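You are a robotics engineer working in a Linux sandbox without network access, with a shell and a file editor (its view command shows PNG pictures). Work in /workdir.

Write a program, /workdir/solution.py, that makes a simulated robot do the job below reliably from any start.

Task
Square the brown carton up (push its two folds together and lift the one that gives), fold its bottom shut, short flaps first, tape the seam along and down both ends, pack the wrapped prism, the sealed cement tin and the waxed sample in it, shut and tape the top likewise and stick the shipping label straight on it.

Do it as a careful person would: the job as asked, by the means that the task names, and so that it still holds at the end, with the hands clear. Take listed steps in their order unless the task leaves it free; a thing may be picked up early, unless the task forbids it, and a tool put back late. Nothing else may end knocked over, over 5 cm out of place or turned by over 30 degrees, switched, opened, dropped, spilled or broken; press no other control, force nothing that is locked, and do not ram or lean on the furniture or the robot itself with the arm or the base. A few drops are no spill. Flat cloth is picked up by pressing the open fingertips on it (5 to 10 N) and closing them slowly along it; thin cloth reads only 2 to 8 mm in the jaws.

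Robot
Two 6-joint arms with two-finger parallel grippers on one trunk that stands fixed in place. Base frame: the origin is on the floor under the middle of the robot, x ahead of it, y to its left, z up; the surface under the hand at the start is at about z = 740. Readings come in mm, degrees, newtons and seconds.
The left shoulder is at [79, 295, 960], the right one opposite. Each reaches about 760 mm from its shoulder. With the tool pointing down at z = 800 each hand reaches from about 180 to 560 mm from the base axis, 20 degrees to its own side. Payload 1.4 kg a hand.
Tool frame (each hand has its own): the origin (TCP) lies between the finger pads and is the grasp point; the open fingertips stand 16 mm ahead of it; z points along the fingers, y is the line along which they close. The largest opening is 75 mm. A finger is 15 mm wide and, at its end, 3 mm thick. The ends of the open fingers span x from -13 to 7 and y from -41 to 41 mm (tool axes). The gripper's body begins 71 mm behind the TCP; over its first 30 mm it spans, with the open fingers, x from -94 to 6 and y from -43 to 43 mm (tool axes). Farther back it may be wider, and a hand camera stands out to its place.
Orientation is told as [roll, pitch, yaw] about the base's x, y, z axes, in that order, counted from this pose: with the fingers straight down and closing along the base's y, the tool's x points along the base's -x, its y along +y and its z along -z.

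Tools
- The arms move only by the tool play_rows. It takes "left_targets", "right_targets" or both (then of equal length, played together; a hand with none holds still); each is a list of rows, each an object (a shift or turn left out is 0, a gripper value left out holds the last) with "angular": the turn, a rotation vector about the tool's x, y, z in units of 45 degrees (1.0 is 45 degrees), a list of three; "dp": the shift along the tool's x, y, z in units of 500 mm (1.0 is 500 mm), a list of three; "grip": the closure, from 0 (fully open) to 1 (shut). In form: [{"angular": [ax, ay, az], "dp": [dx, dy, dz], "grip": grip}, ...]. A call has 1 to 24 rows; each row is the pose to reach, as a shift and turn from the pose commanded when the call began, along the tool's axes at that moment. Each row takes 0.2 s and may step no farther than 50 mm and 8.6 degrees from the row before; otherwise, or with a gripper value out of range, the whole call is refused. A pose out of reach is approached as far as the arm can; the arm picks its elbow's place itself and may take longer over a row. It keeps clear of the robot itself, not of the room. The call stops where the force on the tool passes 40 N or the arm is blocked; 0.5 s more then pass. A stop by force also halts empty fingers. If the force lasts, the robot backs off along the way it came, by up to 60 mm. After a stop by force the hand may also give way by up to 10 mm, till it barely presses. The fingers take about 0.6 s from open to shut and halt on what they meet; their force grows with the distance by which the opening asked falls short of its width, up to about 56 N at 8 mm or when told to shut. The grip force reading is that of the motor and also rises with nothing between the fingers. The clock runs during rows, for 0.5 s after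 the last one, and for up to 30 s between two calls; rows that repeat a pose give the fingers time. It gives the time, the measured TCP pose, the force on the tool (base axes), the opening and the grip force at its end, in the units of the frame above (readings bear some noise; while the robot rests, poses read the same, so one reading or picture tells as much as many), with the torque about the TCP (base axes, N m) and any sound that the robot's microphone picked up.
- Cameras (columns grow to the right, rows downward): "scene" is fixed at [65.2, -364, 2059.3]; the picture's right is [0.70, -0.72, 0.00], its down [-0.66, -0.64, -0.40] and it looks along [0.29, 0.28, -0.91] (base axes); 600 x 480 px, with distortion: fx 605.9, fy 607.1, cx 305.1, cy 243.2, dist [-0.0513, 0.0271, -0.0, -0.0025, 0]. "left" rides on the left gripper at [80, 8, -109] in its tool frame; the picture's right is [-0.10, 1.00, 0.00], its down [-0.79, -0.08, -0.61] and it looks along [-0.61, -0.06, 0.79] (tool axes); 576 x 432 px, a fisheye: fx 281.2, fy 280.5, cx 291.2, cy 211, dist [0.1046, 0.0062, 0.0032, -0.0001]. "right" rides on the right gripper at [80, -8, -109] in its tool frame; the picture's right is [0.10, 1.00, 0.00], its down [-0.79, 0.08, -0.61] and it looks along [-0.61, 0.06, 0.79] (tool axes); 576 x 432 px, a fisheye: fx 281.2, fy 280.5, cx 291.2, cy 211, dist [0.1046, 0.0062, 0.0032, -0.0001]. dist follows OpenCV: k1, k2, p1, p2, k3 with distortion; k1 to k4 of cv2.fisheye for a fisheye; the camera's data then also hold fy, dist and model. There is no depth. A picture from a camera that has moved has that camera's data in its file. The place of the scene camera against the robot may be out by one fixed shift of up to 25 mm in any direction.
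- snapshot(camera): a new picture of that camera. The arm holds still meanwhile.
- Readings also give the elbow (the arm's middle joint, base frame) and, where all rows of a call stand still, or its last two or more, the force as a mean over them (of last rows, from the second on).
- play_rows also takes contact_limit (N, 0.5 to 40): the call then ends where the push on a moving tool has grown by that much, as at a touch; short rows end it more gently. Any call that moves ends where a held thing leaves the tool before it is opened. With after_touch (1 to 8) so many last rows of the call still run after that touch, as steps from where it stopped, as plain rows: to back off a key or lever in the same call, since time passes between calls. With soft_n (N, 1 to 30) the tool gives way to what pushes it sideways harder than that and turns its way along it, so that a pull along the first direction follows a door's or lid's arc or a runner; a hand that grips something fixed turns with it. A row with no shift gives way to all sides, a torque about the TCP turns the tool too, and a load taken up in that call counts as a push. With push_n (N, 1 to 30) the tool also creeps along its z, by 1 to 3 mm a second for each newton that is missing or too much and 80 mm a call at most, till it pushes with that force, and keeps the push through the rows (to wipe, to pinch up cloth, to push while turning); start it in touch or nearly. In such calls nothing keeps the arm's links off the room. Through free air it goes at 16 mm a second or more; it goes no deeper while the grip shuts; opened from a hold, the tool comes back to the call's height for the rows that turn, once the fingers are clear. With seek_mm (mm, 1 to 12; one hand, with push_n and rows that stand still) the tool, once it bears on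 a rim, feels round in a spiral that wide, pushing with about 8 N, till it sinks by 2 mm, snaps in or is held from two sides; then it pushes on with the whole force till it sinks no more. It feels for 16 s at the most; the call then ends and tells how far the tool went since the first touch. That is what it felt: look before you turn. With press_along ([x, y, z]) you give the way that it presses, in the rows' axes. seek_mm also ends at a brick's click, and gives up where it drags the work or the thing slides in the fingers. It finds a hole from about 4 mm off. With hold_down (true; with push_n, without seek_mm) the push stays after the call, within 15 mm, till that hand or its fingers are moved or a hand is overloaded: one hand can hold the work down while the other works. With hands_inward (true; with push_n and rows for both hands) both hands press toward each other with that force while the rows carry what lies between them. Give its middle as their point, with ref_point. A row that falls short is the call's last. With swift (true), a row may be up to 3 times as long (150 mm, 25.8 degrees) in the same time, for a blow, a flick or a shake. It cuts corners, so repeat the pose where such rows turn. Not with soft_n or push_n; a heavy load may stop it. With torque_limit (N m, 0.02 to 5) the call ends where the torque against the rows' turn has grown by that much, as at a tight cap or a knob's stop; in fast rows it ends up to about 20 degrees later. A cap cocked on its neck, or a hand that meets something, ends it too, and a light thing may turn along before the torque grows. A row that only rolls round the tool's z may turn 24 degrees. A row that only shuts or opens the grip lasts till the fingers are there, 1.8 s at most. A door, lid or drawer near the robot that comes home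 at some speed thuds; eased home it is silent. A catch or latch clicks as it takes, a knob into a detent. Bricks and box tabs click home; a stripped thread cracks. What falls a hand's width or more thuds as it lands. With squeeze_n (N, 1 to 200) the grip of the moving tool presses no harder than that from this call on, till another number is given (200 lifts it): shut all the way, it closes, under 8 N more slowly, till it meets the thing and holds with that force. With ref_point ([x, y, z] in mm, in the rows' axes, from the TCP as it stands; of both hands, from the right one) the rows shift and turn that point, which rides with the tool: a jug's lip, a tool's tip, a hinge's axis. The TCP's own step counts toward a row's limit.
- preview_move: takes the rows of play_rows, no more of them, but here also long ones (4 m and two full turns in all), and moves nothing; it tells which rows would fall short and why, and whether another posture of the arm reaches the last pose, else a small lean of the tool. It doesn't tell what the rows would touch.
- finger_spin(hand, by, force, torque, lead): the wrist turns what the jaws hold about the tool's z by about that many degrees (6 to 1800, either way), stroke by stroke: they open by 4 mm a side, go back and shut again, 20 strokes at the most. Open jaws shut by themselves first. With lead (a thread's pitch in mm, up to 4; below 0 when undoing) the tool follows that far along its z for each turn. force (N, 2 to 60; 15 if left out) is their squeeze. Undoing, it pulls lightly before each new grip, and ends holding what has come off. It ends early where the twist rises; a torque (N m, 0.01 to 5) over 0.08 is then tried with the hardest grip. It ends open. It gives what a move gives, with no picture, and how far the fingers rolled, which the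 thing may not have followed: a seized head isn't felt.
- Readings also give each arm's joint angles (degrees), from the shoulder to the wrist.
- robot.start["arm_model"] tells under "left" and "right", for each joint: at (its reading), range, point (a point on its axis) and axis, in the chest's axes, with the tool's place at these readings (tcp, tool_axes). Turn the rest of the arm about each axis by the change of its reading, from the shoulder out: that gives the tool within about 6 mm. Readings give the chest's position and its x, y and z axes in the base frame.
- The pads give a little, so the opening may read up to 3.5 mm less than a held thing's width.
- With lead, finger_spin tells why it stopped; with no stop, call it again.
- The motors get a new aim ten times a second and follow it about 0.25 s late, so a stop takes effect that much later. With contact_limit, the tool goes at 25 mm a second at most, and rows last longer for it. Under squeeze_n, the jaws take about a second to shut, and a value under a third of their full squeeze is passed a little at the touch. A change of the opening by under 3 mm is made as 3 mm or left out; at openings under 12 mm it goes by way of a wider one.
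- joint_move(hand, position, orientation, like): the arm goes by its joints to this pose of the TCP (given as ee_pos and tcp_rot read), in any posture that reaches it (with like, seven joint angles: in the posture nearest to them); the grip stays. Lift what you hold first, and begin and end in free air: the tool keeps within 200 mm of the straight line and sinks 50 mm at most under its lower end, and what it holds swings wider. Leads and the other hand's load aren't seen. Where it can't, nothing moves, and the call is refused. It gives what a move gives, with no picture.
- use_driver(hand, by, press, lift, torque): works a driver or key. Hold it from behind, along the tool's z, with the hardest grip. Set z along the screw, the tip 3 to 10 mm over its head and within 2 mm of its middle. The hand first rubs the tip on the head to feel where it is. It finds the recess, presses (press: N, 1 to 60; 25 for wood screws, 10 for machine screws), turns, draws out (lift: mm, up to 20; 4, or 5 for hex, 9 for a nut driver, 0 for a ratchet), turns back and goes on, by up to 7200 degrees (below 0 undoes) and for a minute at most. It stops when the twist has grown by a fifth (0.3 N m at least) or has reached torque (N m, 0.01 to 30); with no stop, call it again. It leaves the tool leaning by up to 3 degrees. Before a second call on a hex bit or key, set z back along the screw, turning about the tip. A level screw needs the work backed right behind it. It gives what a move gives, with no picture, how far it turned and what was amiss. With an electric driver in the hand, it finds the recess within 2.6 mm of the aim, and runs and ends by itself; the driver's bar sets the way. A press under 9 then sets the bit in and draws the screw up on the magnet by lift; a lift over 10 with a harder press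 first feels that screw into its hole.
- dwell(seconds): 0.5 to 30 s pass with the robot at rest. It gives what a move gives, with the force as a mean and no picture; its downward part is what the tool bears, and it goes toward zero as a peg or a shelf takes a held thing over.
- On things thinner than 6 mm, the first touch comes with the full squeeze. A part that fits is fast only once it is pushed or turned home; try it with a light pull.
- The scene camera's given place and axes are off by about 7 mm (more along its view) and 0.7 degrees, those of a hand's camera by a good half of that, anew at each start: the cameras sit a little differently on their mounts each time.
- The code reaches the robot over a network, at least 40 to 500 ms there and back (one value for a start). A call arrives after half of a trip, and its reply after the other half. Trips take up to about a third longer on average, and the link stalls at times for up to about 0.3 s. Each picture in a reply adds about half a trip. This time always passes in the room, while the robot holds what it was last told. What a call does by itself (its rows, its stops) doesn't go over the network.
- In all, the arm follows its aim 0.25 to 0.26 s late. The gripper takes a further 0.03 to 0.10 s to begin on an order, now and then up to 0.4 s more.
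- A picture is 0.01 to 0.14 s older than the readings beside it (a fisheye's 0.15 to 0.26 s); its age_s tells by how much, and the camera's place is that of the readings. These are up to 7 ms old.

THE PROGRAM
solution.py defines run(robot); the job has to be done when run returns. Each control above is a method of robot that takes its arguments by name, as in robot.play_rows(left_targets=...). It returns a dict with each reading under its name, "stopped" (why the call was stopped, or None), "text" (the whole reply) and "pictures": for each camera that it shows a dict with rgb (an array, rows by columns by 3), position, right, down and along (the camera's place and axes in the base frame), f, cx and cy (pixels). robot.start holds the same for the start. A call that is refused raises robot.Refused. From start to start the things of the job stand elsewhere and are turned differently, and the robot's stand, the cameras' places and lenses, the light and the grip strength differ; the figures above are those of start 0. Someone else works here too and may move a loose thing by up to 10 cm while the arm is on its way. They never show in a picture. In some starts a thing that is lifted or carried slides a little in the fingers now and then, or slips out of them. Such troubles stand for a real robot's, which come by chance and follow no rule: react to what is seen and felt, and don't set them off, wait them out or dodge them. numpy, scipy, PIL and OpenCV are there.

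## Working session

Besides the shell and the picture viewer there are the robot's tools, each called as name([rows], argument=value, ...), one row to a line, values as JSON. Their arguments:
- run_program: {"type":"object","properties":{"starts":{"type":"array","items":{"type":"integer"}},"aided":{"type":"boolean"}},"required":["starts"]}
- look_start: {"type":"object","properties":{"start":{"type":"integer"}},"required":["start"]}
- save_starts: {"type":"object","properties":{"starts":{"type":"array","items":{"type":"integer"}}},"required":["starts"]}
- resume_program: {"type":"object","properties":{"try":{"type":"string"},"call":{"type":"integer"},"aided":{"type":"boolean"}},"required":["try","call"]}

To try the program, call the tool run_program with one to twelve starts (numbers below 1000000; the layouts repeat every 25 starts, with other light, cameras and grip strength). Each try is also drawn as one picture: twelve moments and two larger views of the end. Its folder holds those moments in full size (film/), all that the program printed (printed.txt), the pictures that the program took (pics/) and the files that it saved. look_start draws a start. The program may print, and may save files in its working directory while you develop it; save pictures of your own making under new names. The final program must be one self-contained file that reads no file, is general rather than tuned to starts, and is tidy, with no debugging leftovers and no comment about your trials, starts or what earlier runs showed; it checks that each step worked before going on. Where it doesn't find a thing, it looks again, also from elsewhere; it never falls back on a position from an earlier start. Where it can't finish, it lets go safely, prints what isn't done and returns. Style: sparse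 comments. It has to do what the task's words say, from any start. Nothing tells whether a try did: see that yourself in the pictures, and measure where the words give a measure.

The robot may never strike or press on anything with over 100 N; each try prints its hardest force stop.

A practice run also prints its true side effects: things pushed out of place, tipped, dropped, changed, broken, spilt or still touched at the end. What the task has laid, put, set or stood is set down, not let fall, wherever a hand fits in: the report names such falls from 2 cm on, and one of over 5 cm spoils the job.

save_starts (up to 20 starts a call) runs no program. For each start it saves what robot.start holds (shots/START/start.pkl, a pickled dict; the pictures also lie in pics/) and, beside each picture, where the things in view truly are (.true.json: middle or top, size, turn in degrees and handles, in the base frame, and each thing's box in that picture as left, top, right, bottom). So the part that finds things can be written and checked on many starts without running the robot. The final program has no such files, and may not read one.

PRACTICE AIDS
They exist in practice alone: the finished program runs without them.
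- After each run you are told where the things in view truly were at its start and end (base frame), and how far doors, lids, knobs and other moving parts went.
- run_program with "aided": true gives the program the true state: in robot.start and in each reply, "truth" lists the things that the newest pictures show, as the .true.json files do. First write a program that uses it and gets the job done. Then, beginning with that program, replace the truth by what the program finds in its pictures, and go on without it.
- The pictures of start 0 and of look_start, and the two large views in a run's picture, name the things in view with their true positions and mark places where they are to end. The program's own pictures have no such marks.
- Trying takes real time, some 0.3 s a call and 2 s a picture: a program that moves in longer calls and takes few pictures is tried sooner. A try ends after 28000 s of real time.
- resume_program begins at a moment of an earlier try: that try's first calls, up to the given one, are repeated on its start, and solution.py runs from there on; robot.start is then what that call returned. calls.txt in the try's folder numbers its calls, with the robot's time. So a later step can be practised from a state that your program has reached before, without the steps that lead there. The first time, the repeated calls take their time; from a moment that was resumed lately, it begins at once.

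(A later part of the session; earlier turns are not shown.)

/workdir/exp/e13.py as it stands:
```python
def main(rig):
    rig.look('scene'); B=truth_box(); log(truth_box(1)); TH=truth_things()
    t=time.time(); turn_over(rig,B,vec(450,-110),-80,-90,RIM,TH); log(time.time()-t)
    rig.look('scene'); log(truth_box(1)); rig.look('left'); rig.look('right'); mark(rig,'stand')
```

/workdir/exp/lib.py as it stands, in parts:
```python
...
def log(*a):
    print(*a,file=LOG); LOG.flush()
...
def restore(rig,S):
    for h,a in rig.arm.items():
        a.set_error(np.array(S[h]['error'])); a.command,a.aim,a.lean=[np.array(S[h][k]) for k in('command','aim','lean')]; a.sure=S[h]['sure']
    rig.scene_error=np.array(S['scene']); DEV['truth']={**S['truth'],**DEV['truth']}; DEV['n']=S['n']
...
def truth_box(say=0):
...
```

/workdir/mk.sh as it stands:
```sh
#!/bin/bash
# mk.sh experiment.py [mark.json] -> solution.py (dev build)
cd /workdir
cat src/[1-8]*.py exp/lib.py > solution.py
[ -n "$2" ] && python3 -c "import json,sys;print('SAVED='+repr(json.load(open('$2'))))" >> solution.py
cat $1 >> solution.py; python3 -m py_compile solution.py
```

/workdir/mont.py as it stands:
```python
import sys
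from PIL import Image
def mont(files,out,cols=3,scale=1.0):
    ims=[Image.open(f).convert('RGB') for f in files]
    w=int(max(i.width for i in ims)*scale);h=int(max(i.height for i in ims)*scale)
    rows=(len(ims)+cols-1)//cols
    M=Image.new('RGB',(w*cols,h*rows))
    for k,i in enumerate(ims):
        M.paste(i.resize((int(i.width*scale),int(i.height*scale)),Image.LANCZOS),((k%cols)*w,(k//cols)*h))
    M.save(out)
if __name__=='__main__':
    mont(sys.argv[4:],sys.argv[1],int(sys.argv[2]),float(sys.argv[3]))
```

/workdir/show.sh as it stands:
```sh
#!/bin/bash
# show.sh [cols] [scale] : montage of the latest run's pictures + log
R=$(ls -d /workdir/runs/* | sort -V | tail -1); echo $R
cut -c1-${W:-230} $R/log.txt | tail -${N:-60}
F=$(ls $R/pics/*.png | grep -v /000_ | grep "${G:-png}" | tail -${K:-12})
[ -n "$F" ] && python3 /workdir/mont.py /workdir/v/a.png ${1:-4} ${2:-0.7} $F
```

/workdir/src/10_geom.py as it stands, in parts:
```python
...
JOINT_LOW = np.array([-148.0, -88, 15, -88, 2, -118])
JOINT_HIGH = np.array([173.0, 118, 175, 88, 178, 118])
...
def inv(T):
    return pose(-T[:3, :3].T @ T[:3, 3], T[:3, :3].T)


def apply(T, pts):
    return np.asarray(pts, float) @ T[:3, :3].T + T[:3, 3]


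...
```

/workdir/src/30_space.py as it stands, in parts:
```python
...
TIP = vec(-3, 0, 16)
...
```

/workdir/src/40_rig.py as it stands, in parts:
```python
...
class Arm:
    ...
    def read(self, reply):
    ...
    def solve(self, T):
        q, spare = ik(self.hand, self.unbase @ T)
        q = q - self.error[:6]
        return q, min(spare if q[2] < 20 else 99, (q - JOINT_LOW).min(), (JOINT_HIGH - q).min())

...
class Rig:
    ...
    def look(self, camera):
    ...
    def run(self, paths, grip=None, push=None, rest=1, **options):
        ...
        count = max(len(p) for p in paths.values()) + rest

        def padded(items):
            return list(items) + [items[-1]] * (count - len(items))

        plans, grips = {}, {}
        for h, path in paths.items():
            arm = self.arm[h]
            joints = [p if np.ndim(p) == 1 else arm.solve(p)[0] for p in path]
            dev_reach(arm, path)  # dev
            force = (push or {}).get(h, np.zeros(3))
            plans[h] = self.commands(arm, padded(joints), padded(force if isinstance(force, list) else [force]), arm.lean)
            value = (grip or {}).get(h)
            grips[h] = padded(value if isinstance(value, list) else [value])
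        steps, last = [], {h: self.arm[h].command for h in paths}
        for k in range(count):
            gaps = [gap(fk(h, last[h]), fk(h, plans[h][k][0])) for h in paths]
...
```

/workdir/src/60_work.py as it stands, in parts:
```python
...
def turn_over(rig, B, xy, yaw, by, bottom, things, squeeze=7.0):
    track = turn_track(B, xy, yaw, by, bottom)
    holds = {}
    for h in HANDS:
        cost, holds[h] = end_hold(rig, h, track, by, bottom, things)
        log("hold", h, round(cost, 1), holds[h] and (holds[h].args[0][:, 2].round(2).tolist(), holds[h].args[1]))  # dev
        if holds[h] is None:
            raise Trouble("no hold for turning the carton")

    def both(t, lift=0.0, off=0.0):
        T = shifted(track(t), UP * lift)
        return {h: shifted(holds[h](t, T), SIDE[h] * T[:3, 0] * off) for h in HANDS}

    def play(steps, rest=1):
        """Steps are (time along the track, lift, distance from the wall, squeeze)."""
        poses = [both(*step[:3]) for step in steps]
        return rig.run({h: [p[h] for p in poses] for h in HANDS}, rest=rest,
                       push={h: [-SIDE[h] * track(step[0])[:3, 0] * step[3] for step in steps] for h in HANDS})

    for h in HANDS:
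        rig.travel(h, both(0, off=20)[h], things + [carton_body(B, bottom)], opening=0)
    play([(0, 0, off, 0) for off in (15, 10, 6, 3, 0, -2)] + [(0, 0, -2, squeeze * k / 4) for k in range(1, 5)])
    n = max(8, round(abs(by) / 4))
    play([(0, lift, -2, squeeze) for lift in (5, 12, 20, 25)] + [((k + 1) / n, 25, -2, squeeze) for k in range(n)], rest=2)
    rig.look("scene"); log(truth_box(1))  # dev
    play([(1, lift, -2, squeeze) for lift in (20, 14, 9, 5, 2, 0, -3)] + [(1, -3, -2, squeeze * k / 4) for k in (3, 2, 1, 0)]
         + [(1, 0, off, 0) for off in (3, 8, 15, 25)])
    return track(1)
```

resume_program(try="026_start3", call=70, aided=true)

```text
start 3: the program ran to its end; ended at 160 s after 1 calls; force stops 0; side effects: none; picture: runs/027_start3/film.png
truly, at the start (base frame, mm): brown carton middle [462.0, -30.0, 742.0], turned -95.0 degrees; wrapped prism middle [276.0, 168.0, 760.0], turned 108.0 degrees; brown carton inside top [418.0, -26.0, 818.0], turned -95.0 degrees; sealed cement tin middle [375.0, 173.0, 760.0], turned 152.0 degrees; waxed sample middle [329.0, 332.0, 760.0], turned 135.0 degrees; shipping label middle [459.0, 256.0, 815.0], turned -72.0 degrees; brown carton left bottom flap middle [381.0, 13.0, 748.0], turned to 0.0 degrees (shut 90.0, open 0.0); brown carton front bottom flap middle [373.0, -22.0, 742.0], turned to 0.0 degrees (shut 90.0, open 0.0); label feeder middle [484.0, 264.0, 777.0], turned -72.0 degrees; brown carton back bottom flap middle [359.0, -171.0, 751.0], turned to 0.0 degrees (shut 90.0, open 0.0); brown carton left wall middle [465.0, 5.0, 748.0], turned to 2.0 degrees (shut 90.0, open 0.0); brown carton back wall middle [448.0, -180.0, 751.0], turned to 178.0 degrees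 (shut 90.0, open 0.0); brown carton left top flap middle [550.0, -4.0, 748.0], turned to 0.0 degrees (shut 90.0, open 0.0); brown carton front top flap middle [550.0, -39.0, 742.0], turned to 0.0 degrees (shut 90.0, open 0.0); brown carton back top flap middle [536.0, -188.0, 751.0], turned to 0.0 degrees (shut 90.0, open 0.0)
truly, at the end (base frame, mm): brown carton middle [463.0, -22.0, 742.0], turned -96.0 degrees; wrapped prism middle [276.0, 168.0, 760.0], turned 108.0 degrees; sealed cement tin middle [375.0, 173.0, 760.0], turned 152.0 degrees; waxed sample middle [329.0, 332.0, 760.0], turned 135.0 degrees; shipping label middle [459.0, 256.0, 815.0], turned -72.0 degrees; brown carton right wall middle [450.0, -140.0, 818.0], turned to 85.2 degrees (shut 90.0, open 0.0); brown carton right bottom flap middle [366.0, -131.0, 818.0], turned to -0.0 degrees (shut 90.0, open 0.0); brown carton right top flap middle [535.0, -149.0, 818.0], turned to -0.0 degrees (shut 90.0, open 0.0); brown carton back wall middle [462.0, -35.0, 895.0], turned to 94.8 degrees (shut 90.0, open 0.0); brown carton back bottom flap middle [373.0, -25.0, 895.0], turned to 0.0 degrees (shut 90.0, open 0.0); brown carton back top flap middle [550.0, -44.0, 895.0], turned to 0.0 degrees (shut 90.0, open 0.0); label feeder middle [484.0, 264.0, 777.0], turned -72.0 degrees; brown carton left top flap middle [558.0, 73.0, 819.0], turned to 1.4 degrees (shut 90.0, open 0.0); brown carton left wall middle [474.0, 83.0, 819.0], turned to 85.2 degrees (shut 90.0, open 0.0); brown carton left bottom flap middle [390.0, 92.0, 819.0], turned to 0.0 degrees (shut 90.0, open 0.0); brown carton front bottom flap middle [375.0, -13.0, 742.0], turned to 0.1 degrees (shut 90.0, open 0.0)
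truly, parts that move: brown carton left bottom flap turns from 90 (shut) to 0 (open) degrees: 0 at the start, 0 to 0 on the way, 0 at the end; brown carton front bottom flap turns from 90 (shut) to 0 (open) degrees: 0 at the start, 0 to 0.1 on the way, 0.1 at the end; brown carton back bottom flap turns from 90 (shut) to 0 (open) degrees: 0 at the start, 0 to 0 on the way, 0 at the end; brown carton left wall turns from 90 (shut) to 0 (open) degrees: 2 at the start, 2 to 135 on the way, 85.2 at the end; brown carton back wall turns from 90 (shut) to 0 (open) degrees: 178 at the start, 45 to 178 on the way, 94.8 at the end; brown carton left top flap turns from 90 (shut) to 0 (open) degrees: 0 at the start, 0 to 3.7 on the way, 1.4 at the end; brown carton front top flap turns from 90 (shut) to 0 (open) degrees: 0 at the start, 0 to 0 on the way, 0 at the end; brown carton back top flap turns from 90 (shut) to 0 (open) degrees: 0 at the start, 0 to 0 on the way, 0 at the end
```

```bash
cd /workdir && K=4 W=170 ./show.sh 4 0.7
```

```text
/workdir/runs/027_start3
71 snap scene rb=-0 Kb=0 lb=0 fb=0 rt=-0 Kt=0 lt=1 Kw=95 lw=85 rw=85 [463.0, -22.0, 742.0] -96.0 0
box [462.3 -28.4 818.5] yaw -96.1 spin -90.0 tip -0.2 th 85.2
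hold left 1.2 ([0.61, -0.68, -0.4], array([-7.3,  0.8, 17.8]))
hold right 0.6 ([0.62, 0.73, -0.3], array([  6.3,  -0.7, -11.2]))
Traceback (most recent call last):
  File "solution.py", line 1025, in run
    try: main(rig)
         ~~~~^^^^^
  File "solution.py", line 1079, in main
    t=time.time(); turn_over(rig,B,vec(450,-110),-80,-90,RIM,TH); log(time.time()-t)
                   ~~~~~~~~~^^^^^^^^^^^^^^^^^^^^^^^^^^^^^^^^^^^^
  File "solution.py", line 961, in turn_over
    rig.travel(h, both(0, off=20)[h], things + [carton_body(B, bottom)], opening=0)
    ~~~~~~~~~~^^^^^^^^^^^^^^^^^^^^^^^^^^^^^^^^^^^^^^^^^^^^^^^^^^^^^^^^^^^^^^^^^^^^^
  File "solution.py", line 662, in travel
    raise Trouble(f"no free way for the {hand} hand")
<run_path>.Trouble: no free way for the left hand
```

View /workdir/v/a.png

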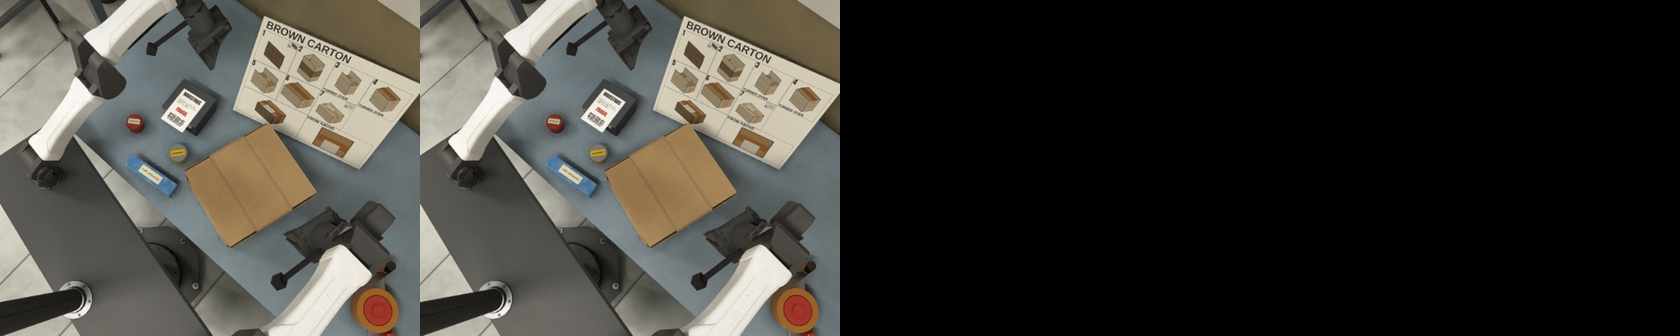

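```bash
cd /workdir && python3 - <<'EOF'
s=open('src/40_rig.py').read()
s=s.replace("joints = [p if np.ndim(p) == 1 else arm.solve(p)[0] for p in path]","joints = [np.clip(p if np.ndim(p) == 1 else arm.solve(p)[0], JOINT_LOW, JOINT_HIGH) for p in path]")
open('src/40_rig.py','w').write(s)
s=open('exp/lib.py').read()
s=s.replace("a.sure=S[h]['sure']","a.sure=S[h]['sure']; a.aim=np.clip(a.aim,JOINT_LOW,JOINT_HIGH)")
open('exp/lib.py','w').write(s)
EOF
./mk.sh exp/e13.py exp/m3_over.json
```

```text
(no output)
```

resume_program(try="026_start3", call=70, aided=true)

```text
start 3: the program ran to its end; ended at 188 s after 12 calls; force stops 0; side effects: ship carton back is still touched; picture: runs/028_start3/film.png
truly, at the start (base frame, mm): brown carton middle [462.0, -30.0, 742.0], turned -95.0 degrees; wrapped prism middle [276.0, 168.0, 760.0], turned 108.0 degrees; brown carton inside top [418.0, -26.0, 818.0], turned -95.0 degrees; sealed cement tin middle [375.0, 173.0, 760.0], turned 152.0 degrees; waxed sample middle [329.0, 332.0, 760.0], turned 135.0 degrees; shipping label middle [459.0, 256.0, 815.0], turned -72.0 degrees; brown carton left bottom flap middle [381.0, 13.0, 748.0], turned to 0.0 degrees (shut 90.0, open 0.0); brown carton front bottom flap middle [373.0, -22.0, 742.0], turned to 0.0 degrees (shut 90.0, open 0.0); label feeder middle [484.0, 264.0, 777.0], turned -72.0 degrees; brown carton back bottom flap middle [359.0, -171.0, 751.0], turned to 0.0 degrees (shut 90.0, open 0.0); brown carton left wall middle [465.0, 5.0, 748.0], turned to 2.0 degrees (shut 90.0, open 0.0); brown carton back wall middle [448.0, -180.0, 751.0], turned to 178.0 degrees (shut 90.0, open 0.0); brown carton left top flap middle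 [550.0, -4.0, 748.0], turned to 0.0 degrees (shut 90.0, open 0.0); brown carton front top flap middle [550.0, -39.0, 742.0], turned to 0.0 degrees (shut 90.0, open 0.0); brown carton back top flap middle [536.0, -188.0, 751.0], turned to 0.0 degrees (shut 90.0, open 0.0)
truly, at the end (base frame, mm): brown carton middle [443.0, 41.0, 742.0], turned -92.0 degrees; wrapped prism middle [276.0, 168.0, 760.0], turned 108.0 degrees; sealed cement tin middle [375.0, 182.0, 760.0], turned 148.0 degrees; waxed sample middle [329.0, 332.0, 760.0], turned 135.0 degrees; shipping label middle [459.0, 256.0, 815.0], turned -72.0 degrees; brown carton back wall middle [441.0, -23.0, 881.0], turned to 115.4 degrees (shut 90.0, open 0.0); brown carton back bottom flap middle [352.0, -19.0, 881.0], turned to 0.1 degrees (shut 90.0, open 0.0); brown carton back top flap middle [529.0, -26.0, 881.0], turned to 0.1 degrees (shut 90.0, open 0.0); brown carton left wall middle [447.0, 121.0, 812.0], turned to 64.6 degrees (shut 90.0, open 0.0); brown carton left bottom flap middle [362.0, 124.0, 812.0], turned to 0.1 degrees (shut 90.0, open 0.0); brown carton right wall middle [437.0, -102.0, 811.0], turned to 64.6 degrees (shut 90.0, open 0.0); brown carton left top flap middle [531.0, 117.0, 812.0], turned to 1.3 degrees (shut 90.0, open 0.0); brown carton right bottom flap middle [352.0, -99.0, 811.0], turned to -0.0 degrees (shut 90.0, open 0.0); brown carton front bottom flap middle [355.0, 45.0, 742.0], turned to 0.3 degrees (shut 90.0, open 0.0); brown carton right top flap middle [522.0, -106.0, 811.0], turned to -0.0 degrees (shut 90.0, open 0.0); brown carton front top flap middle [532.0, 38.0, 742.0], turned to 0.9 degrees (shut 90.0, open 0.0)
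truly, parts that move: brown carton left bottom flap turns from 90 (shut) to 0 (open) degrees: 0 at the start, 0 to 0.1 on the way, 0.1 at the end; brown carton front bottom flap turns from 90 (shut) to 0 (open) degrees: 0 at the start, 0 to 0.3 on the way, 0.3 at the end; brown carton back bottom flap turns from 90 (shut) to 0 (open) degrees: 0 at the start, 0 to 0.1 on the way, 0.1 at the end; brown carton left wall turns from 90 (shut) to 0 (open) degrees: 2 at the start, 2 to 85.2 on the way, 64.6 at the end; brown carton back wall turns from 90 (shut) to 0 (open) degrees: 178 at the start, 94.8 to 178 on the way, 115.4 at the end; brown carton left top flap turns from 90 (shut) to 0 (open) degrees: 0 at the start, 0 to 1.4 on the way, 1.3 at the end; brown carton front top flap turns from 90 (shut) to 0 (open) degrees: 0 at the start, 0 to 0.9 on the way, 0.9 at the end; brown carton back top flap turns from 90 (shut) to 0 (open) degrees: 0 at the start, 0 to 0.1 on the way, 0.1 at the end
```

```bash
cd /workdir && K=4 W=170 ./show.sh 4 0.7
```

```text
/workdir/runs/028_start3
71 snap scene rb=-0 Kb=0 lb=0 fb=0 rt=-0 Kt=0 lt=1 Kw=95 lw=85 rw=85 [463.0, -22.0, 742.0] -96.0 0
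box [462.3 -28.4 818.5] yaw -96.1 spin -90.0 tip -0.2 th 85.2
hold left 1.2 ([0.61, -0.68, -0.4], array([-7.3,  0.8, 17.8]))
hold right 0.6 ([0.62, 0.73, -0.3], array([  6.3,  -0.7, -11.2]))
72 t164 l [ 569 150 1004] e[ -2.7 2.9 -13.4]/2.8 F[ 2 0 -1] o0.0 g42 
73 t168 l [463 122 820] e[-1.8 2.5 -3.5]/0.5 F[-2 1 1] o0.0 g42 
74 t173 r [ 436 -175 824] e[ 0.1 0.8 -1.3]/0.3 F[-1 -1 2] o0.0 g38 
75 t176 l [465 98 824] e[1.8 0.2 0.4]/0.3 F[-0 8 1] o0.0 g42 | r [ 441 -155 825] e[ 2.2 -1 -0.2]/0.4 F[-2 -7 1] o0.0 g38 
76 t180 l [445 37 946] e[ -2.4 -22.3 17.4]/6.5 F[-3 1 -1] o0.0 g42 | r [ 446 -172 938] e[-7.1 20.6 9.1]/4.9 F[-2 0 0] o0.0 g38 
77 t183 l [437 -7 916] e[ 4 -19.8 10.3]/4.8 F[-4 1 -0] o0.0 g42 | r [ 465 -216 906] e[-7.8 19.8 3.9]/3.4 F[-3 1 0] o0.0 g38 
78 snap scene Kb=0 rb=-0 lb=0 fb=0 Kt=0 rt=-0 lt=1 Kw=111 lw=69 rw=69 [445.0, 30.0, 742.0] -93.0 0
box [443.7   3.2 813.5] yaw -92.6 spin -90.1 tip -0.2 th 68.7
79 t187 l [431 29 898] e[ 2.4 -11 17.9]/3.7 F[ 3 -3 5] o0.0 g42 | r [ 478 -262 877] e[-0.2 0.1 -0.2]/0.3 F[-3 2 -0] o0.0 g38 
21.773727893829346
80 snap scene Kb=0 lb=0 rb=-0 fb=0 Kt=0 lt=1 rt=-0 Kw=115 lw=65 rw=65 [443.0, 41.0, 742.0] -92.0 0
box [441.9   9.3 811.5] yaw -92.4 spin -90.1 tip -0.1 th 64.6
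81 snap left Kb=0 lb=0 rb=-0 fb=0 Kt=0 lt=1 rt=-0 Kw=115 lw=65 rw=65 [443.0, 41.0, 742.0] -92.0 0
82 snap right Kb=0 lb=0 rb=-0 fb=0 Kt=0 lt=1 rt=-0 ft=1 Kw=115 lw=65 rw=65 [443.0, 41.0, 742.0] -92.0 0
MARK stand 82
```

View /workdir/v/a.png

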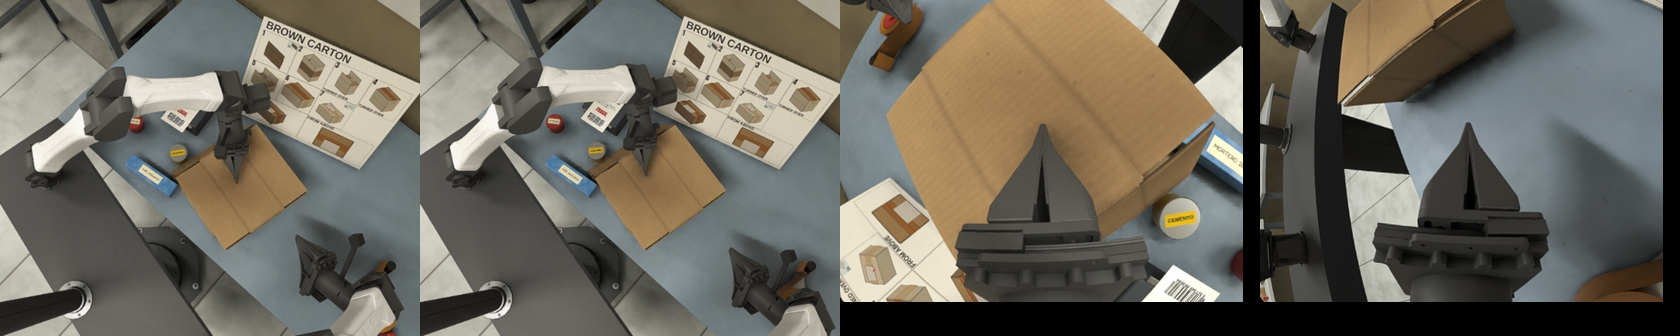

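```bash
cd /workdir && python3 - <<'EOF'
s=open('src/60_work.py').read()
s=s.replace("""    play([(0, lift, -2, squeeze) for lift in (5, 12, 20, 25)] + [((k + 1) / n, 25, -2, squeeze) for k in range(n)], rest=2)
    rig.look("scene"); log(truth_box(1))  # dev
""","""    steps = [(0, lift, -2, squeeze) for lift in (5, 12, 20, 25)] + [((k + 1) / n, 25, -2, squeeze) for k in range(n)]
    for k in range(0, len(steps), 4):  # dev
        play(steps[k:k + 4]); rig.look("scene"); log(truth_box(1), [apply(inv(truth_box()) @ a.now, TIP) for a in rig.arm.values()])  # dev
""")
open('src/60_work.py','w').write(s)
EOF
./mk.sh exp/e13.py exp/m3_over.json
```

```text
(no output)
```

resume_program(try="026_start3", call=70, aided=true)

```text
start 3: the program ran to its end; ended at 195 s after 23 calls; force stops 0; side effects: ship carton back is still touched; picture: runs/029_start3/film.png
truly, at the start (base frame, mm): brown carton middle [462.0, -30.0, 742.0], turned -95.0 degrees; wrapped prism middle [276.0, 168.0, 760.0], turned 108.0 degrees; brown carton inside top [418.0, -26.0, 818.0], turned -95.0 degrees; sealed cement tin middle [375.0, 173.0, 760.0], turned 152.0 degrees; waxed sample middle [329.0, 332.0, 760.0], turned 135.0 degrees; shipping label middle [459.0, 256.0, 815.0], turned -72.0 degrees; brown carton left bottom flap middle [381.0, 13.0, 748.0], turned to 0.0 degrees (shut 90.0, open 0.0); brown carton front bottom flap middle [373.0, -22.0, 742.0], turned to 0.0 degrees (shut 90.0, open 0.0); label feeder middle [484.0, 264.0, 777.0], turned -72.0 degrees; brown carton back bottom flap middle [359.0, -171.0, 751.0], turned to 0.0 degrees (shut 90.0, open 0.0); brown carton left wall middle [465.0, 5.0, 748.0], turned to 2.0 degrees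 (shut 90.0, open 0.0); brown carton back wall middle [448.0, -180.0, 751.0], turned to 178.0 degrees (shut 90.0, open 0.0); brown carton left top flap middle [550.0, -4.0, 748.0], turned to 0.0 degrees (shut 90.0, open 0.0); brown carton front top flap middle [550.0, -39.0, 742.0], turned to 0.0 degrees (shut 90.0, open 0.0); brown carton back top flap middle [536.0, -188.0, 751.0], turned to 0.0 degrees (shut 90.0, open 0.0)
truly, at the end (base frame, mm): brown carton middle [450.0, 52.0, 742.0], turned -91.0 degrees; wrapped prism middle [276.0, 168.0, 760.0], turned 108.0 degrees; sealed cement tin middle [374.0, 190.0, 760.0], turned 145.0 degrees; waxed sample middle [329.0, 332.0, 760.0], turned 135.0 degrees; shipping label middle [459.0, 256.0, 815.0], turned -72.0 degrees; brown carton back wall middle [449.0, -20.0, 877.0], turned to 119.1 degrees (shut 90.0, open 0.0); brown carton back bottom flap middle [360.0, -19.0, 877.0], turned to 0.1 degrees (shut 90.0, open 0.0); brown carton back top flap middle [538.0, -21.0, 877.0], turned to 0.1 degrees (shut 90.0, open 0.0); brown carton left wall middle [450.0, 128.0, 810.0], turned to 60.9 degrees (shut 90.0, open 0.0); brown carton left bottom flap middle [365.0, 128.0, 810.0], turned to 0.9 degrees (shut 90.0, open 0.0); brown carton right wall middle [448.0, -96.0, 808.0], turned to 60.9 degrees (shut 90.0, open 0.0); brown carton right bottom flap middle [363.0, -95.0, 808.0], turned to -0.0 degrees (shut 90.0, open 0.0); brown carton left top flap middle [535.0, 126.0, 810.0], turned to 1.3 degrees (shut 90.0, open 0.0); brown carton front bottom flap middle [361.0, 53.0, 742.0], turned to 0.3 degrees (shut 90.0, open 0.0); brown carton right top flap middle [533.0, -96.0, 808.0], turned to 0.0 degrees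 (shut 90.0, open 0.0); brown carton front top flap middle [539.0, 52.0, 742.0], turned to 0.8 degrees (shut 90.0, open 0.0)
truly, parts that move: brown carton left bottom flap turns from 90 (shut) to 0 (open) degrees: 0 at the start, 0 to 0.9 on the way, 0.9 at the end; brown carton front bottom flap turns from 90 (shut) to 0 (open) degrees: 0 at the start, 0 to 0.3 on the way, 0.3 at the end; brown carton back bottom flap turns from 90 (shut) to 0 (open) degrees: 0 at the start, 0 to 0.1 on the way, 0.1 at the end; brown carton left wall turns from 90 (shut) to 0 (open) degrees: 2 at the start, 2 to 85.2 on the way, 60.9 at the end; brown carton back wall turns from 90 (shut) to 0 (open) degrees: 178 at the start, 94.8 to 178 on the way, 119.1 at the end; brown carton left top flap turns from 90 (shut) to 0 (open) degrees: 0 at the start, 0 to 1.4 on the way, 1.3 at the end; brown carton front top flap turns from 90 (shut) to 0 (open) degrees: 0 at the start, 0 to 0.8 on the way, 0.8 at the end; brown carton back top flap turns from 90 (shut) to 0 (open) degrees: 0 at the start, 0 to 0.1 on the way, 0.1 at the end
```

```bash
cd /workdir && K=8 G=scene W=170 ./show.sh 4 0.7
```

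```text
/workdir/runs/029_start3
71 snap scene rb=-0 Kb=0 lb=0 fb=0 rt=-0 Kt=0 lt=1 Kw=95 lw=85 rw=85 [463.0, -22.0, 742.0] -96.0 0
box [462.3 -28.4 818.5] yaw -96.1 spin -90.0 tip -0.2 th 85.2
hold left 1.2 ([0.61, -0.68, -0.4], array([-7.3,  0.8, 17.8]))
hold right 0.6 ([0.62, 0.73, -0.3], array([  6.3,  -0.7, -11.2]))
72 t164 l [ 569 150 1005] e[ -2.9 2.5 -12.2]/2.7 F[ 2 0 -0] o0.0 g42 
73 t168 l [464 121 820] e[-1.4 1.7 -3 ]/0.5 F[-2 1 1] o0.0 g42 
74 t173 r [ 436 -175 824] e[-0.2 0.9 -1 ]/0.3 F[-1 -1 2] o0.0 g38 
75 t176 l [464 98 824] e[1.7 0.3 0.4]/0.2 F[-0 8 1] o0.0 g42 | r [ 440 -155 824] e[ 1.6 -0.9 -0.4]/0.3 F[-2 -7 1] o0.0 g38 
76 t178 l [463 98 844] e[ 0 0.3 -3.6]/0.7 F[ 1 6 -4] o0.0 g41 | r [ 439 -154 853] e[ 0.8 -0.2 2.7]/0.7 F[ 0 -7 -3] o0.0 g38 
77 snap scene lb=0 rb=-0 Kb=0 fb=0 rt=-0 lt=1 Kt=0 Kw=95 lw=85 rw=85 [463.0, -25.0, 765.0] -96.0 2
box [461.6 -28.2 842.3] yaw -95.6 spin -89.3 tip 2.1 th 84.9 [array([-116.9,   -1.7,    2. ]), array([117. ,   0.1,   0.5])]
78 t180 l [448 63 898] e[ -7.4 -20 8.6]/4.3 F[ 0 1 -2] o0.0 g42 | r [ 435 -154 900] e[-8.9 16.2 10.1]/4.6 F[-1 -0 -2] o0.0 g38 
79 snap scene Kb=0 lb=1 rb=-0 fb=0 Kt=0 rt=0 lt=1 Kw=113 lw=67 rw=67 [453.0, 30.0, 742.0] -94.0 0
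box [451.2   1.7 813. ] yaw -93.8 spin -90.0 tip -0.3 th 67.4 [array([-51.4, -77.3,   4.1]), array([144.5, -79.7,   2.5])]
80 t182 l [446 47 933] e[ -3.7 -20.4 13.9]/4.9 F[-2 1 0] o0.0 g41 | r [ 439 -166 927] e[-10.7 18.9 7.9]/4.9 F[ 0 0 -2] o0.0 g38 
81 snap scene Kb=0 rb=-0 lb=1 fb=0 Kt=0 rt=0 lt=1 Kw=113 lw=67 rw=67 [453.0, 30.0, 742.0] -94.0 0
box [451.2   1.7 813. ] yaw -93.8 spin -90.0 tip -0.3 th 67.4 [array([ -36.2, -110. ,    0.9]), array([ 156.7, -104.8,    5.2])]
82 t184 l [441 30 950] e[ -3 -22.3 15.5]/5.7 F[-3 1 -1] o0.0 g42 | r [ 448 -181 941] e[-8.2 19.2 7.4]/4.3 F[-2 2 0] o0.0 g38 
83 snap scene Kb=0 rb=-0 lb=1 fb=0 Kt=0 rt=0 lt=1 Kw=113 lw=67 rw=67 [453.0, 30.0, 742.0] -94.0 0
box [451.2   1.7 813. ] yaw -93.8 spin -90.0 tip -0.3 th 67.4 [array([ -18.8, -125.2,   -5.4]), array([ 170.7, -117.7,   12.4])]
84 t186 l [439 15 949] e[ -0.5 -21.3 14.3]/5.2 F[-4 1 -1] o0.0 g42 | r [ 454 -194 939] e[-8.9 20.7 6.6]/4.2 F[-2 1 1] o0.0 g38 
85 snap scene Kb=0 lb=1 rb=-0 fb=0 Kt=0 rt=0 lt=1 Kw=113 lw=67 rw=67 [453.0, 30.0, 742.0] -94.0 0
box [451.2   1.7 813. ] yaw -93.8 spin -90.0 tip -0.3 th 67.4 [array([  -4.5, -122.2,   -9.8]), array([ 183.1, -115.4,   16.3])]
86 t188 l [438 1 929] e[ 2.7 -20 10.3]/4.9 F[-3 1 -0] o0.0 g42 | r [ 463 -209 920] e[-7.4 19.6 4.2]/3.7 F[-2 1 0] o0.0 g38 
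87 snap scene Kb=0 rb=-0 lb=1 fb=0 Kt=0 rt=0 lt=1 Kw=113 lw=67 rw=67 [453.0, 30.0, 742.0] -94.0 0
box [451.2   1.7 813. ] yaw -93.8 spin -90.0 tip -0.3 th 67.4 [array([   9.8, -102.1,  -13.8]), array([197.6, -97. ,  22.3])]
88 t190 l [436 -6 916] e[ 3.1 -19.1 10.5]/4.9 F[-3 1 -0] o0.0 g42 | r [ 465 -217 906] e[-8.1 18.9 3.1]/3.2 F[-3 1 0] o0.0 g38 
89 snap scene Kb=0 rb=-0 lb=1 fb=0 Kt=0 rt=0 lt=1 Kw=113 lw=67 rw=67 [453.0, 30.0, 742.0] -94.0 0
box [451.2   1.7 813. ] yaw -93.8 spin -90.0 tip -0.3 th 67.4 [array([ 17. , -89.6, -17. ]), array([205. , -83.2,  23.8])]
90 t194 l [428 31 895] e[-0.3 -8.4 14 ]/2.8 F[ 5 -2 3] o0.0 g42 | r [ 477 -262 877] e[-0.3 0.3 -0.3]/0.3 F[-4 1 1] o0.0 g37 
28.637359142303467
91 snap scene Kb=0 lb=1 rb=-0 fb=0 Kt=0 lt=1 rt=0 Kw=119 lw=61 rw=61 [450.0, 52.0, 742.0] -91.0 0
box [449.3  16.  809.3] yaw -90.5 spin -90.0 tip -0.3 th 60.9
92 snap left Kb=0 lb=1 rb=-0 fb=0 Kt=0 lt=1 rt=0 Kw=119 lw=61 rw=61 [450.0, 52.0, 742.0] -91.0 0
93 snap right Kb=0 lb=1 rb=-0 fb=0 Kt=0 lt=1 rt=0 ft=1 Kw=119 lw=61 rw=61 [450.0, 52.0, 742.0] -91.0 0
MARK stand 93
```

View /workdir/v/a.png

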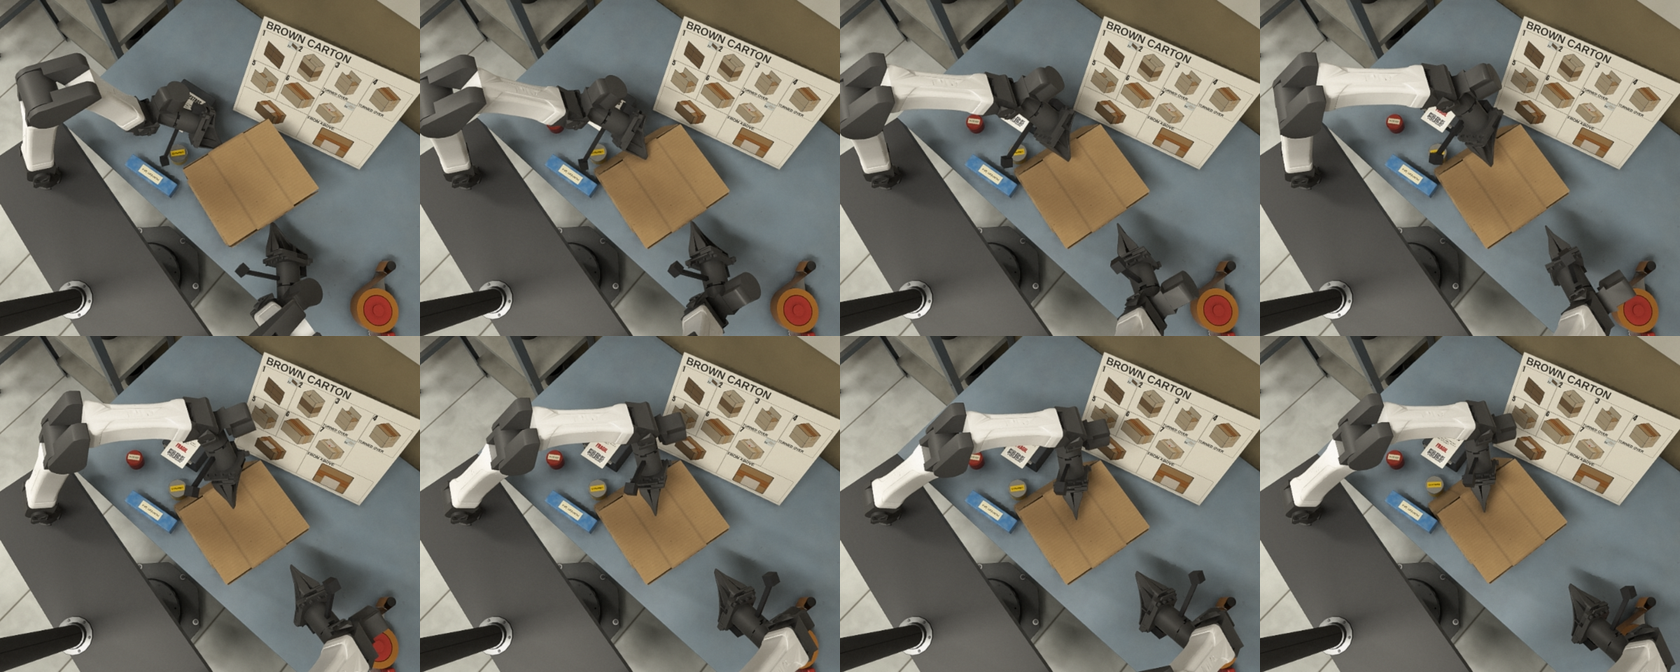

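```bash
cd /workdir && python3 - <<'EOF'
s=open('src/60_work.py').read()
s=s.replace("for k in range(0, len(steps), 4):  # dev","play(steps[:3])\n    for k in range(3, 11):  # dev").replace("play(steps[k:k + 4])","play(steps[k:k + 1])")
s=s.replace("    play([(1, lift, -2, squeeze) for lift in (20","    return\n    play([(1, lift, -2, squeeze) for lift in (20")
open('src/60_work.py','w').write(s)
EOF
sed -i "s/rig.look('scene'); B=truth_box()/DEV['quiet']=True; rig.look('scene'); B=truth_box()/" exp/e13.py; sed -i 's/for a in rig.arm.values()\])  # dev/for a in rig.arm.values()], [a.force for a in rig.arm.values()])  # dev/' src/60_work.py
./mk.sh exp/e13.py exp/m3_over.json
```

```text
(no output)
```

resume_program(try="026_start3", call=70, aided=true)

```text
start 3: the program ran to its end; ended at 191 s after 25 calls; force stops 0; side effects: none; picture: runs/030_start3/film.png
truly, at the start (base frame, mm): brown carton middle [462.0, -30.0, 742.0], turned -95.0 degrees; wrapped prism middle [276.0, 168.0, 760.0], turned 108.0 degrees; brown carton inside top [418.0, -26.0, 818.0], turned -95.0 degrees; sealed cement tin middle [375.0, 173.0, 760.0], turned 152.0 degrees; waxed sample middle [329.0, 332.0, 760.0], turned 135.0 degrees; shipping label middle [459.0, 256.0, 815.0], turned -72.0 degrees; brown carton left bottom flap middle [381.0, 13.0, 748.0], turned to 0.0 degrees (shut 90.0, open 0.0); brown carton front bottom flap middle [373.0, -22.0, 742.0], turned to 0.0 degrees (shut 90.0, open 0.0); label feeder middle [484.0, 264.0, 777.0], turned -72.0 degrees; brown carton back bottom flap middle [359.0, -171.0, 751.0], turned to 0.0 degrees (shut 90.0, open 0.0); brown carton left wall middle [465.0, 5.0, 748.0], turned to 2.0 degrees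 (shut 90.0, open 0.0); brown carton back wall middle [448.0, -180.0, 751.0], turned to 178.0 degrees (shut 90.0, open 0.0); brown carton left top flap middle [550.0, -4.0, 748.0], turned to 0.0 degrees (shut 90.0, open 0.0); brown carton front top flap middle [550.0, -39.0, 742.0], turned to 0.0 degrees (shut 90.0, open 0.0); brown carton back top flap middle [536.0, -188.0, 751.0], turned to 0.0 degrees (shut 90.0, open 0.0)
truly, at the end (base frame, mm): brown carton middle [460.0, 18.0, 742.0], turned -93.0 degrees; wrapped prism middle [276.0, 168.0, 760.0], turned 108.0 degrees; sealed cement tin middle [375.0, 173.0, 760.0], turned 152.0 degrees; waxed sample middle [329.0, 332.0, 760.0], turned 135.0 degrees; shipping label middle [459.0, 256.0, 815.0], turned -72.0 degrees; brown carton back wall middle [457.0, -29.0, 888.0], turned to 108.6 degrees (shut 90.0, open 0.0); brown carton back bottom flap middle [369.0, -24.0, 888.0], turned to 0.1 degrees (shut 90.0, open 0.0); brown carton right wall middle [452.0, -117.0, 814.0], turned to 71.4 degrees (shut 90.0, open 0.0); brown carton left wall middle [465.0, 106.0, 815.0], turned to 71.4 degrees (shut 90.0, open 0.0); brown carton back top flap middle [546.0, -35.0, 888.0], turned to 0.1 degrees (shut 90.0, open 0.0); brown carton right bottom flap middle [367.0, -112.0, 814.0], turned to -0.0 degrees (shut 90.0, open 0.0); brown carton left bottom flap middle [380.0, 111.0, 815.0], turned to 0.0 degrees (shut 90.0, open 0.0); brown carton right top flap middle [537.0, -122.0, 814.0], turned to 0.0 degrees (shut 90.0, open 0.0); brown carton left top flap middle [550.0, 100.0, 815.0], turned to 1.4 degrees (shut 90.0, open 0.0); brown carton front bottom flap middle [371.0, 23.0, 742.0], turned to 0.3 degrees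 (shut 90.0, open 0.0); brown carton front top flap middle [549.0, 13.0, 742.0], turned to 0.9 degrees (shut 90.0, open 0.0)
truly, parts that move: brown carton left bottom flap turns from 90 (shut) to 0 (open) degrees: 0 at the start, 0 to 0 on the way, 0 at the end; brown carton front bottom flap turns from 90 (shut) to 0 (open) degrees: 0 at the start, 0 to 0.4 on the way, 0.3 at the end; brown carton back bottom flap turns from 90 (shut) to 0 (open) degrees: 0 at the start, 0 to 0.1 on the way, 0.1 at the end; brown carton left wall turns from 90 (shut) to 0 (open) degrees: 2 at the start, 2 to 85.2 on the way, 71.4 at the end; brown carton back wall turns from 90 (shut) to 0 (open) degrees: 178 at the start, 94.8 to 178 on the way, 108.6 at the end; brown carton left top flap turns from 90 (shut) to 0 (open) degrees: 0 at the start, 0 to 1.4 on the way, 1.4 at the end; brown carton front top flap turns from 90 (shut) to 0 (open) degrees: 0 at the start, 0 to 0.9 on the way, 0.9 at the end; brown carton back top flap turns from 90 (shut) to 0 (open) degrees: 0 at the start, 0 to 0.1 on the way, 0.1 at the end
```

```bash
cd /workdir && K=8 G=scene W=220 ./show.sh 4 0.7 | sed 's/array//g'
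```

```text
/workdir/runs/030_start3
box [462.3 -28.4 818.5] yaw -96.1 spin -90.0 tip -0.2 th 85.2
hold left 1.2 ([0.61, -0.68, -0.4], ([-7.3,  0.8, 17.8]))
hold right 0.6 ([0.62, 0.73, -0.3], ([  6.3,  -0.7, -11.2]))
box [462.5 -28.5 842.1] yaw -95.1 spin -89.7 tip 2.2 th 85.1 [([-116.8,   -1.6,    1.9]), ([117.2,   0.1,   0.6])] [([ 0.6,  6.4, -3.4]), ([-0.2, -6.3, -2.3])]
box [452.4 -29.5 842.1] yaw -96.5 spin -89.9 tip 14.7 th 53.7 [([-90.9, -42.2,   4.2]), ([111.1,  10.4,   5.7])] [([ 0.7,  0.9, -1.4]), ([-0.1, -1.7, -2.2])]
box [454.2 -28.1 846.1] yaw -95.9 spin -89.9 tip 16.9 th 51.4 [([-79.1, -54.2,   2.4]), ([113. ,   7.7,   2.8])] [([ 0.1,  1.8, -1.4]), ([-0.2, -1.2, -1.6])]
box [455.5 -26.9 847.8] yaw -94.7 spin -90.0 tip 18.0 th 49.9 [([-66.5, -64.1,   0.6]), ([117.5,   4.9,  -1.2])] [([-0.1,  0.9, -1. ]), ([-0.3,  0.1, -2.1])]
box [456.7 -25.6 847.6] yaw -93.4 spin -90.0 tip 17.2 th 53.1 [([-61.1, -68.2,  -2. ]), ([124. ,  -4.5,  -4.5])] [([ 0.9, -0.2, -2.2]), ([-0.5, -0.5, -1.9])]
box [458.6  -5.6 814.7] yaw -93.2 spin -90.1 tip -0.1 th 71.4 [([-52. , -87.9,  -6. ]), ([139.6, -84.8,  -5.6])] [([-0.3,  0.7, -1.4]), ([-0.1,  0.4, -0.9])]
box [458.6  -5.6 814.7] yaw -93.2 spin -90.1 tip -0.1 th 71.4 [([-49.2, -95.3,  -6.5]), ([141.8, -92.5,  -5.8])] [([ 0. ,  0.9, -1.6]), ([-0.6,  1.6, -1.7])]
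box [458.6  -5.6 814.7] yaw -93.2 spin -90.1 tip -0.1 th 71.4 [([ -44.1, -105. ,   -8.2]), ([145.7, -98.4,  -4.8])] [([-2.7,  1.4, -0.3]), ([ 0.3,  0.2, -1.3])]
29.014883041381836
box [458.6  -5.6 814.7] yaw -93.2 spin -90.1 tip -0.1 th 71.4
MARK stand 95
```

```bash
cd /workdir && python3 - <<'EOF'
s=open('src/60_work.py').read()
s=s.replace("for lift in (5, 12, 20, 25)] + [((k + 1) / n, 25,","for lift in (5, 12, 20, 25, 28, 32, 37, 47, 57)] + [((k + 1) / n, 47,")
open('src/60_work.py','w').write(s)
EOF
./mk.sh exp/e13.py exp/m3_over.json
```

```text
(no output)
```

resume_program(try="026_start3", call=70, aided=true)

```text
start 3: the program ran to its end; ended at 191 s after 25 calls; force stops 0; side effects: none; picture: runs/031_start3/film.png
truly, at the start (base frame, mm): brown carton middle [462.0, -30.0, 742.0], turned -95.0 degrees; wrapped prism middle [276.0, 168.0, 760.0], turned 108.0 degrees; brown carton inside top [418.0, -26.0, 818.0], turned -95.0 degrees; sealed cement tin middle [375.0, 173.0, 760.0], turned 152.0 degrees; waxed sample middle [329.0, 332.0, 760.0], turned 135.0 degrees; shipping label middle [459.0, 256.0, 815.0], turned -72.0 degrees; brown carton left bottom flap middle [381.0, 13.0, 748.0], turned to 0.0 degrees (shut 90.0, open 0.0); brown carton front bottom flap middle [373.0, -22.0, 742.0], turned to 0.0 degrees (shut 90.0, open 0.0); label feeder middle [484.0, 264.0, 777.0], turned -72.0 degrees; brown carton back bottom flap middle [359.0, -171.0, 751.0], turned to 0.0 degrees (shut 90.0, open 0.0); brown carton left wall middle [465.0, 5.0, 748.0], turned to 2.0 degrees (shut 90.0, open 0.0); brown carton back wall middle [448.0, -180.0, 751.0], turned to 178.0 degrees (shut 90.0, open 0.0); brown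 carton left top flap middle [550.0, -4.0, 748.0], turned to 0.0 degrees (shut 90.0, open 0.0); brown carton front top flap middle [550.0, -39.0, 742.0], turned to 0.0 degrees (shut 90.0, open 0.0); brown carton back top flap middle [536.0, -188.0, 751.0], turned to 0.0 degrees (shut 90.0, open 0.0)
truly, at the end (base frame, mm): brown carton middle [454.0, 29.0, 742.0], turned -94.0 degrees; wrapped prism middle [276.0, 168.0, 760.0], turned 108.0 degrees; sealed cement tin middle [375.0, 175.0, 760.0], turned 151.0 degrees; waxed sample middle [329.0, 332.0, 760.0], turned 135.0 degrees; shipping label middle [459.0, 256.0, 815.0], turned -72.0 degrees; brown carton back wall middle [451.0, -18.0, 888.0], turned to 108.1 degrees (shut 90.0, open 0.0); brown carton right wall middle [445.0, -106.0, 814.0], turned to 71.9 degrees (shut 90.0, open 0.0); brown carton left wall middle [461.0, 117.0, 816.0], turned to 71.9 degrees (shut 90.0, open 0.0); brown carton back bottom flap middle [362.0, -11.0, 888.0], turned to 0.1 degrees (shut 90.0, open 0.0); brown carton right bottom flap middle [360.0, -100.0, 814.0], turned to -0.0 degrees (shut 90.0, open 0.0); brown carton left bottom flap middle [376.0, 123.0, 815.0], turned to 0.8 degrees (shut 90.0, open 0.0); brown carton back top flap middle [540.0, -24.0, 888.0], turned to 0.1 degrees (shut 90.0, open 0.0); brown carton right top flap middle [529.0, -112.0, 814.0], turned to -0.0 degrees (shut 90.0, open 0.0); brown carton left top flap middle [545.0, 110.0, 815.0], turned to 1.3 degrees (shut 90.0, open 0.0); brown carton front bottom flap middle [366.0, 35.0, 742.0], turned to 0.3 degrees (shut 90.0, open 0.0); brown carton front top flap middle [543.0, 23.0, 742.0], turned to 0.5 degrees (shut 90.0, open 0.0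)
truly, parts that move: brown carton left bottom flap turns from 90 (shut) to 0 (open) degrees: 0 at the start, 0 to 0.8 on the way, 0.8 at the end; brown carton front bottom flap turns from 90 (shut) to 0 (open) degrees: 0 at the start, 0 to 0.4 on the way, 0.3 at the end; brown carton back bottom flap turns from 90 (shut) to 0 (open) degrees: 0 at the start, 0 to 0.1 on the way, 0.1 at the end; brown carton left wall turns from 90 (shut) to 0 (open) degrees: 2 at the start, 2 to 85.2 on the way, 71.9 at the end; brown carton back wall turns from 90 (shut) to 0 (open) degrees: 178 at the start, 94.8 to 178 on the way, 108.1 at the end; brown carton left top flap turns from 90 (shut) to 0 (open) degrees: 0 at the start, 0 to 1.4 on the way, 1.3 at the end; brown carton front top flap turns from 90 (shut) to 0 (open) degrees: 0 at the start, 0 to 0.5 on the way, 0.5 at the end; brown carton back top flap turns from 90 (shut) to 0 (open) degrees: 0 at the start, 0 to 0.1 on the way, 0.1 at the end
```

```bash
cd /workdir && K=8 G=scene W=220 ./show.sh 4 0.7 | sed 's/array//g'; cat runs/031_start3/printed.txt | tail -5
```

```text
/workdir/runs/031_start3
box [462.3 -28.4 818.5] yaw -96.1 spin -90.0 tip -0.2 th 85.2
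hold left 1.2 ([0.61, -0.68, -0.4], ([-7.3,  0.8, 17.8]))
hold right 0.6 ([0.62, 0.73, -0.3], ([  6.3,  -0.7, -11.2]))
box [461.9 -28.3 841.5] yaw -95.5 spin -90.1 tip 1.8 th 85.1 [([-116.8,   -1.3,    1.7]), ([117.2,  -0.6,   0.9])] [([ 1.1,  6.6, -2.7]), ([-0.3, -6.5, -2.8])]
box [448.6 -29.2 843.6] yaw -94.4 spin -89.9 tip 15.1 th 54.9 [([-96.6, -34.7,  10.8]), ([104. ,  23.8,   6.5])] [([ 0.7,  1.3, -1.1]), ([ 1. , -2. , -2.8])]
box [448.7 -28.5 844.6] yaw -94.5 spin -89.9 tip 15.5 th 54.8 [([-93.9, -38.6,  11.3]), ([105.5,  21.2,   7. ])] [([-0.1,  1.5, -1.8]), ([ 0.6, -0.8, -2.8])]
box [449.  -26.9 846.1] yaw -94.4 spin -90.0 tip 16.4 th 54.8 [([-89.5, -44.8,  10.7]), ([106.3,  19.9,   5.6])] [([ 0.2,  1.3, -1.8]), ([ 1.5, -1.7, -1.6])]
box [449.  -24.4 848.8] yaw -94.4 spin -89.9 tip 17.5 th 54.8 [([-83.9, -51.9,  10.6]), ([110.4,  14.1,   5.7])] [([ 0.3,  0.5, -1.5]), ([ 0.1, -1.8, -1.8])]
box [450.8 -22.  849.6] yaw -93.7 spin -90.0 tip 17.8 th 54.8 [([-78.3, -60.2,   8.7]), ([115.5,   6. ,   2.5])] [([-0.9,  0.1, -2.8]), ([ 1.2, -1.6, -1.6])]
box [450.8 -22.9 852.1] yaw -93.7 spin -90.0 tip 19.6 th 51.8 [([-72.8, -62.4,   7.6]), ([113.8,   8.4,  -0.3])] [([-0.1,  2.2, -1.5]), ([-0.7,  0.1, -2.5])]
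box [452.5   5.7 815. ] yaw -94.1 spin -90.0 tip -0.4 th 71.9 [([-53.5, -85.9,   5.5]), ([140.5, -81.1,   0.6])] [([-0.4,  0.6, -1.7]), ([ 0.1,  0.1, -1.4])]
28.640902042388916
box [452.5   5.7 815. ] yaw -94.1 spin -90.0 tip -0.4 th 71.9
MARK stand 95
```

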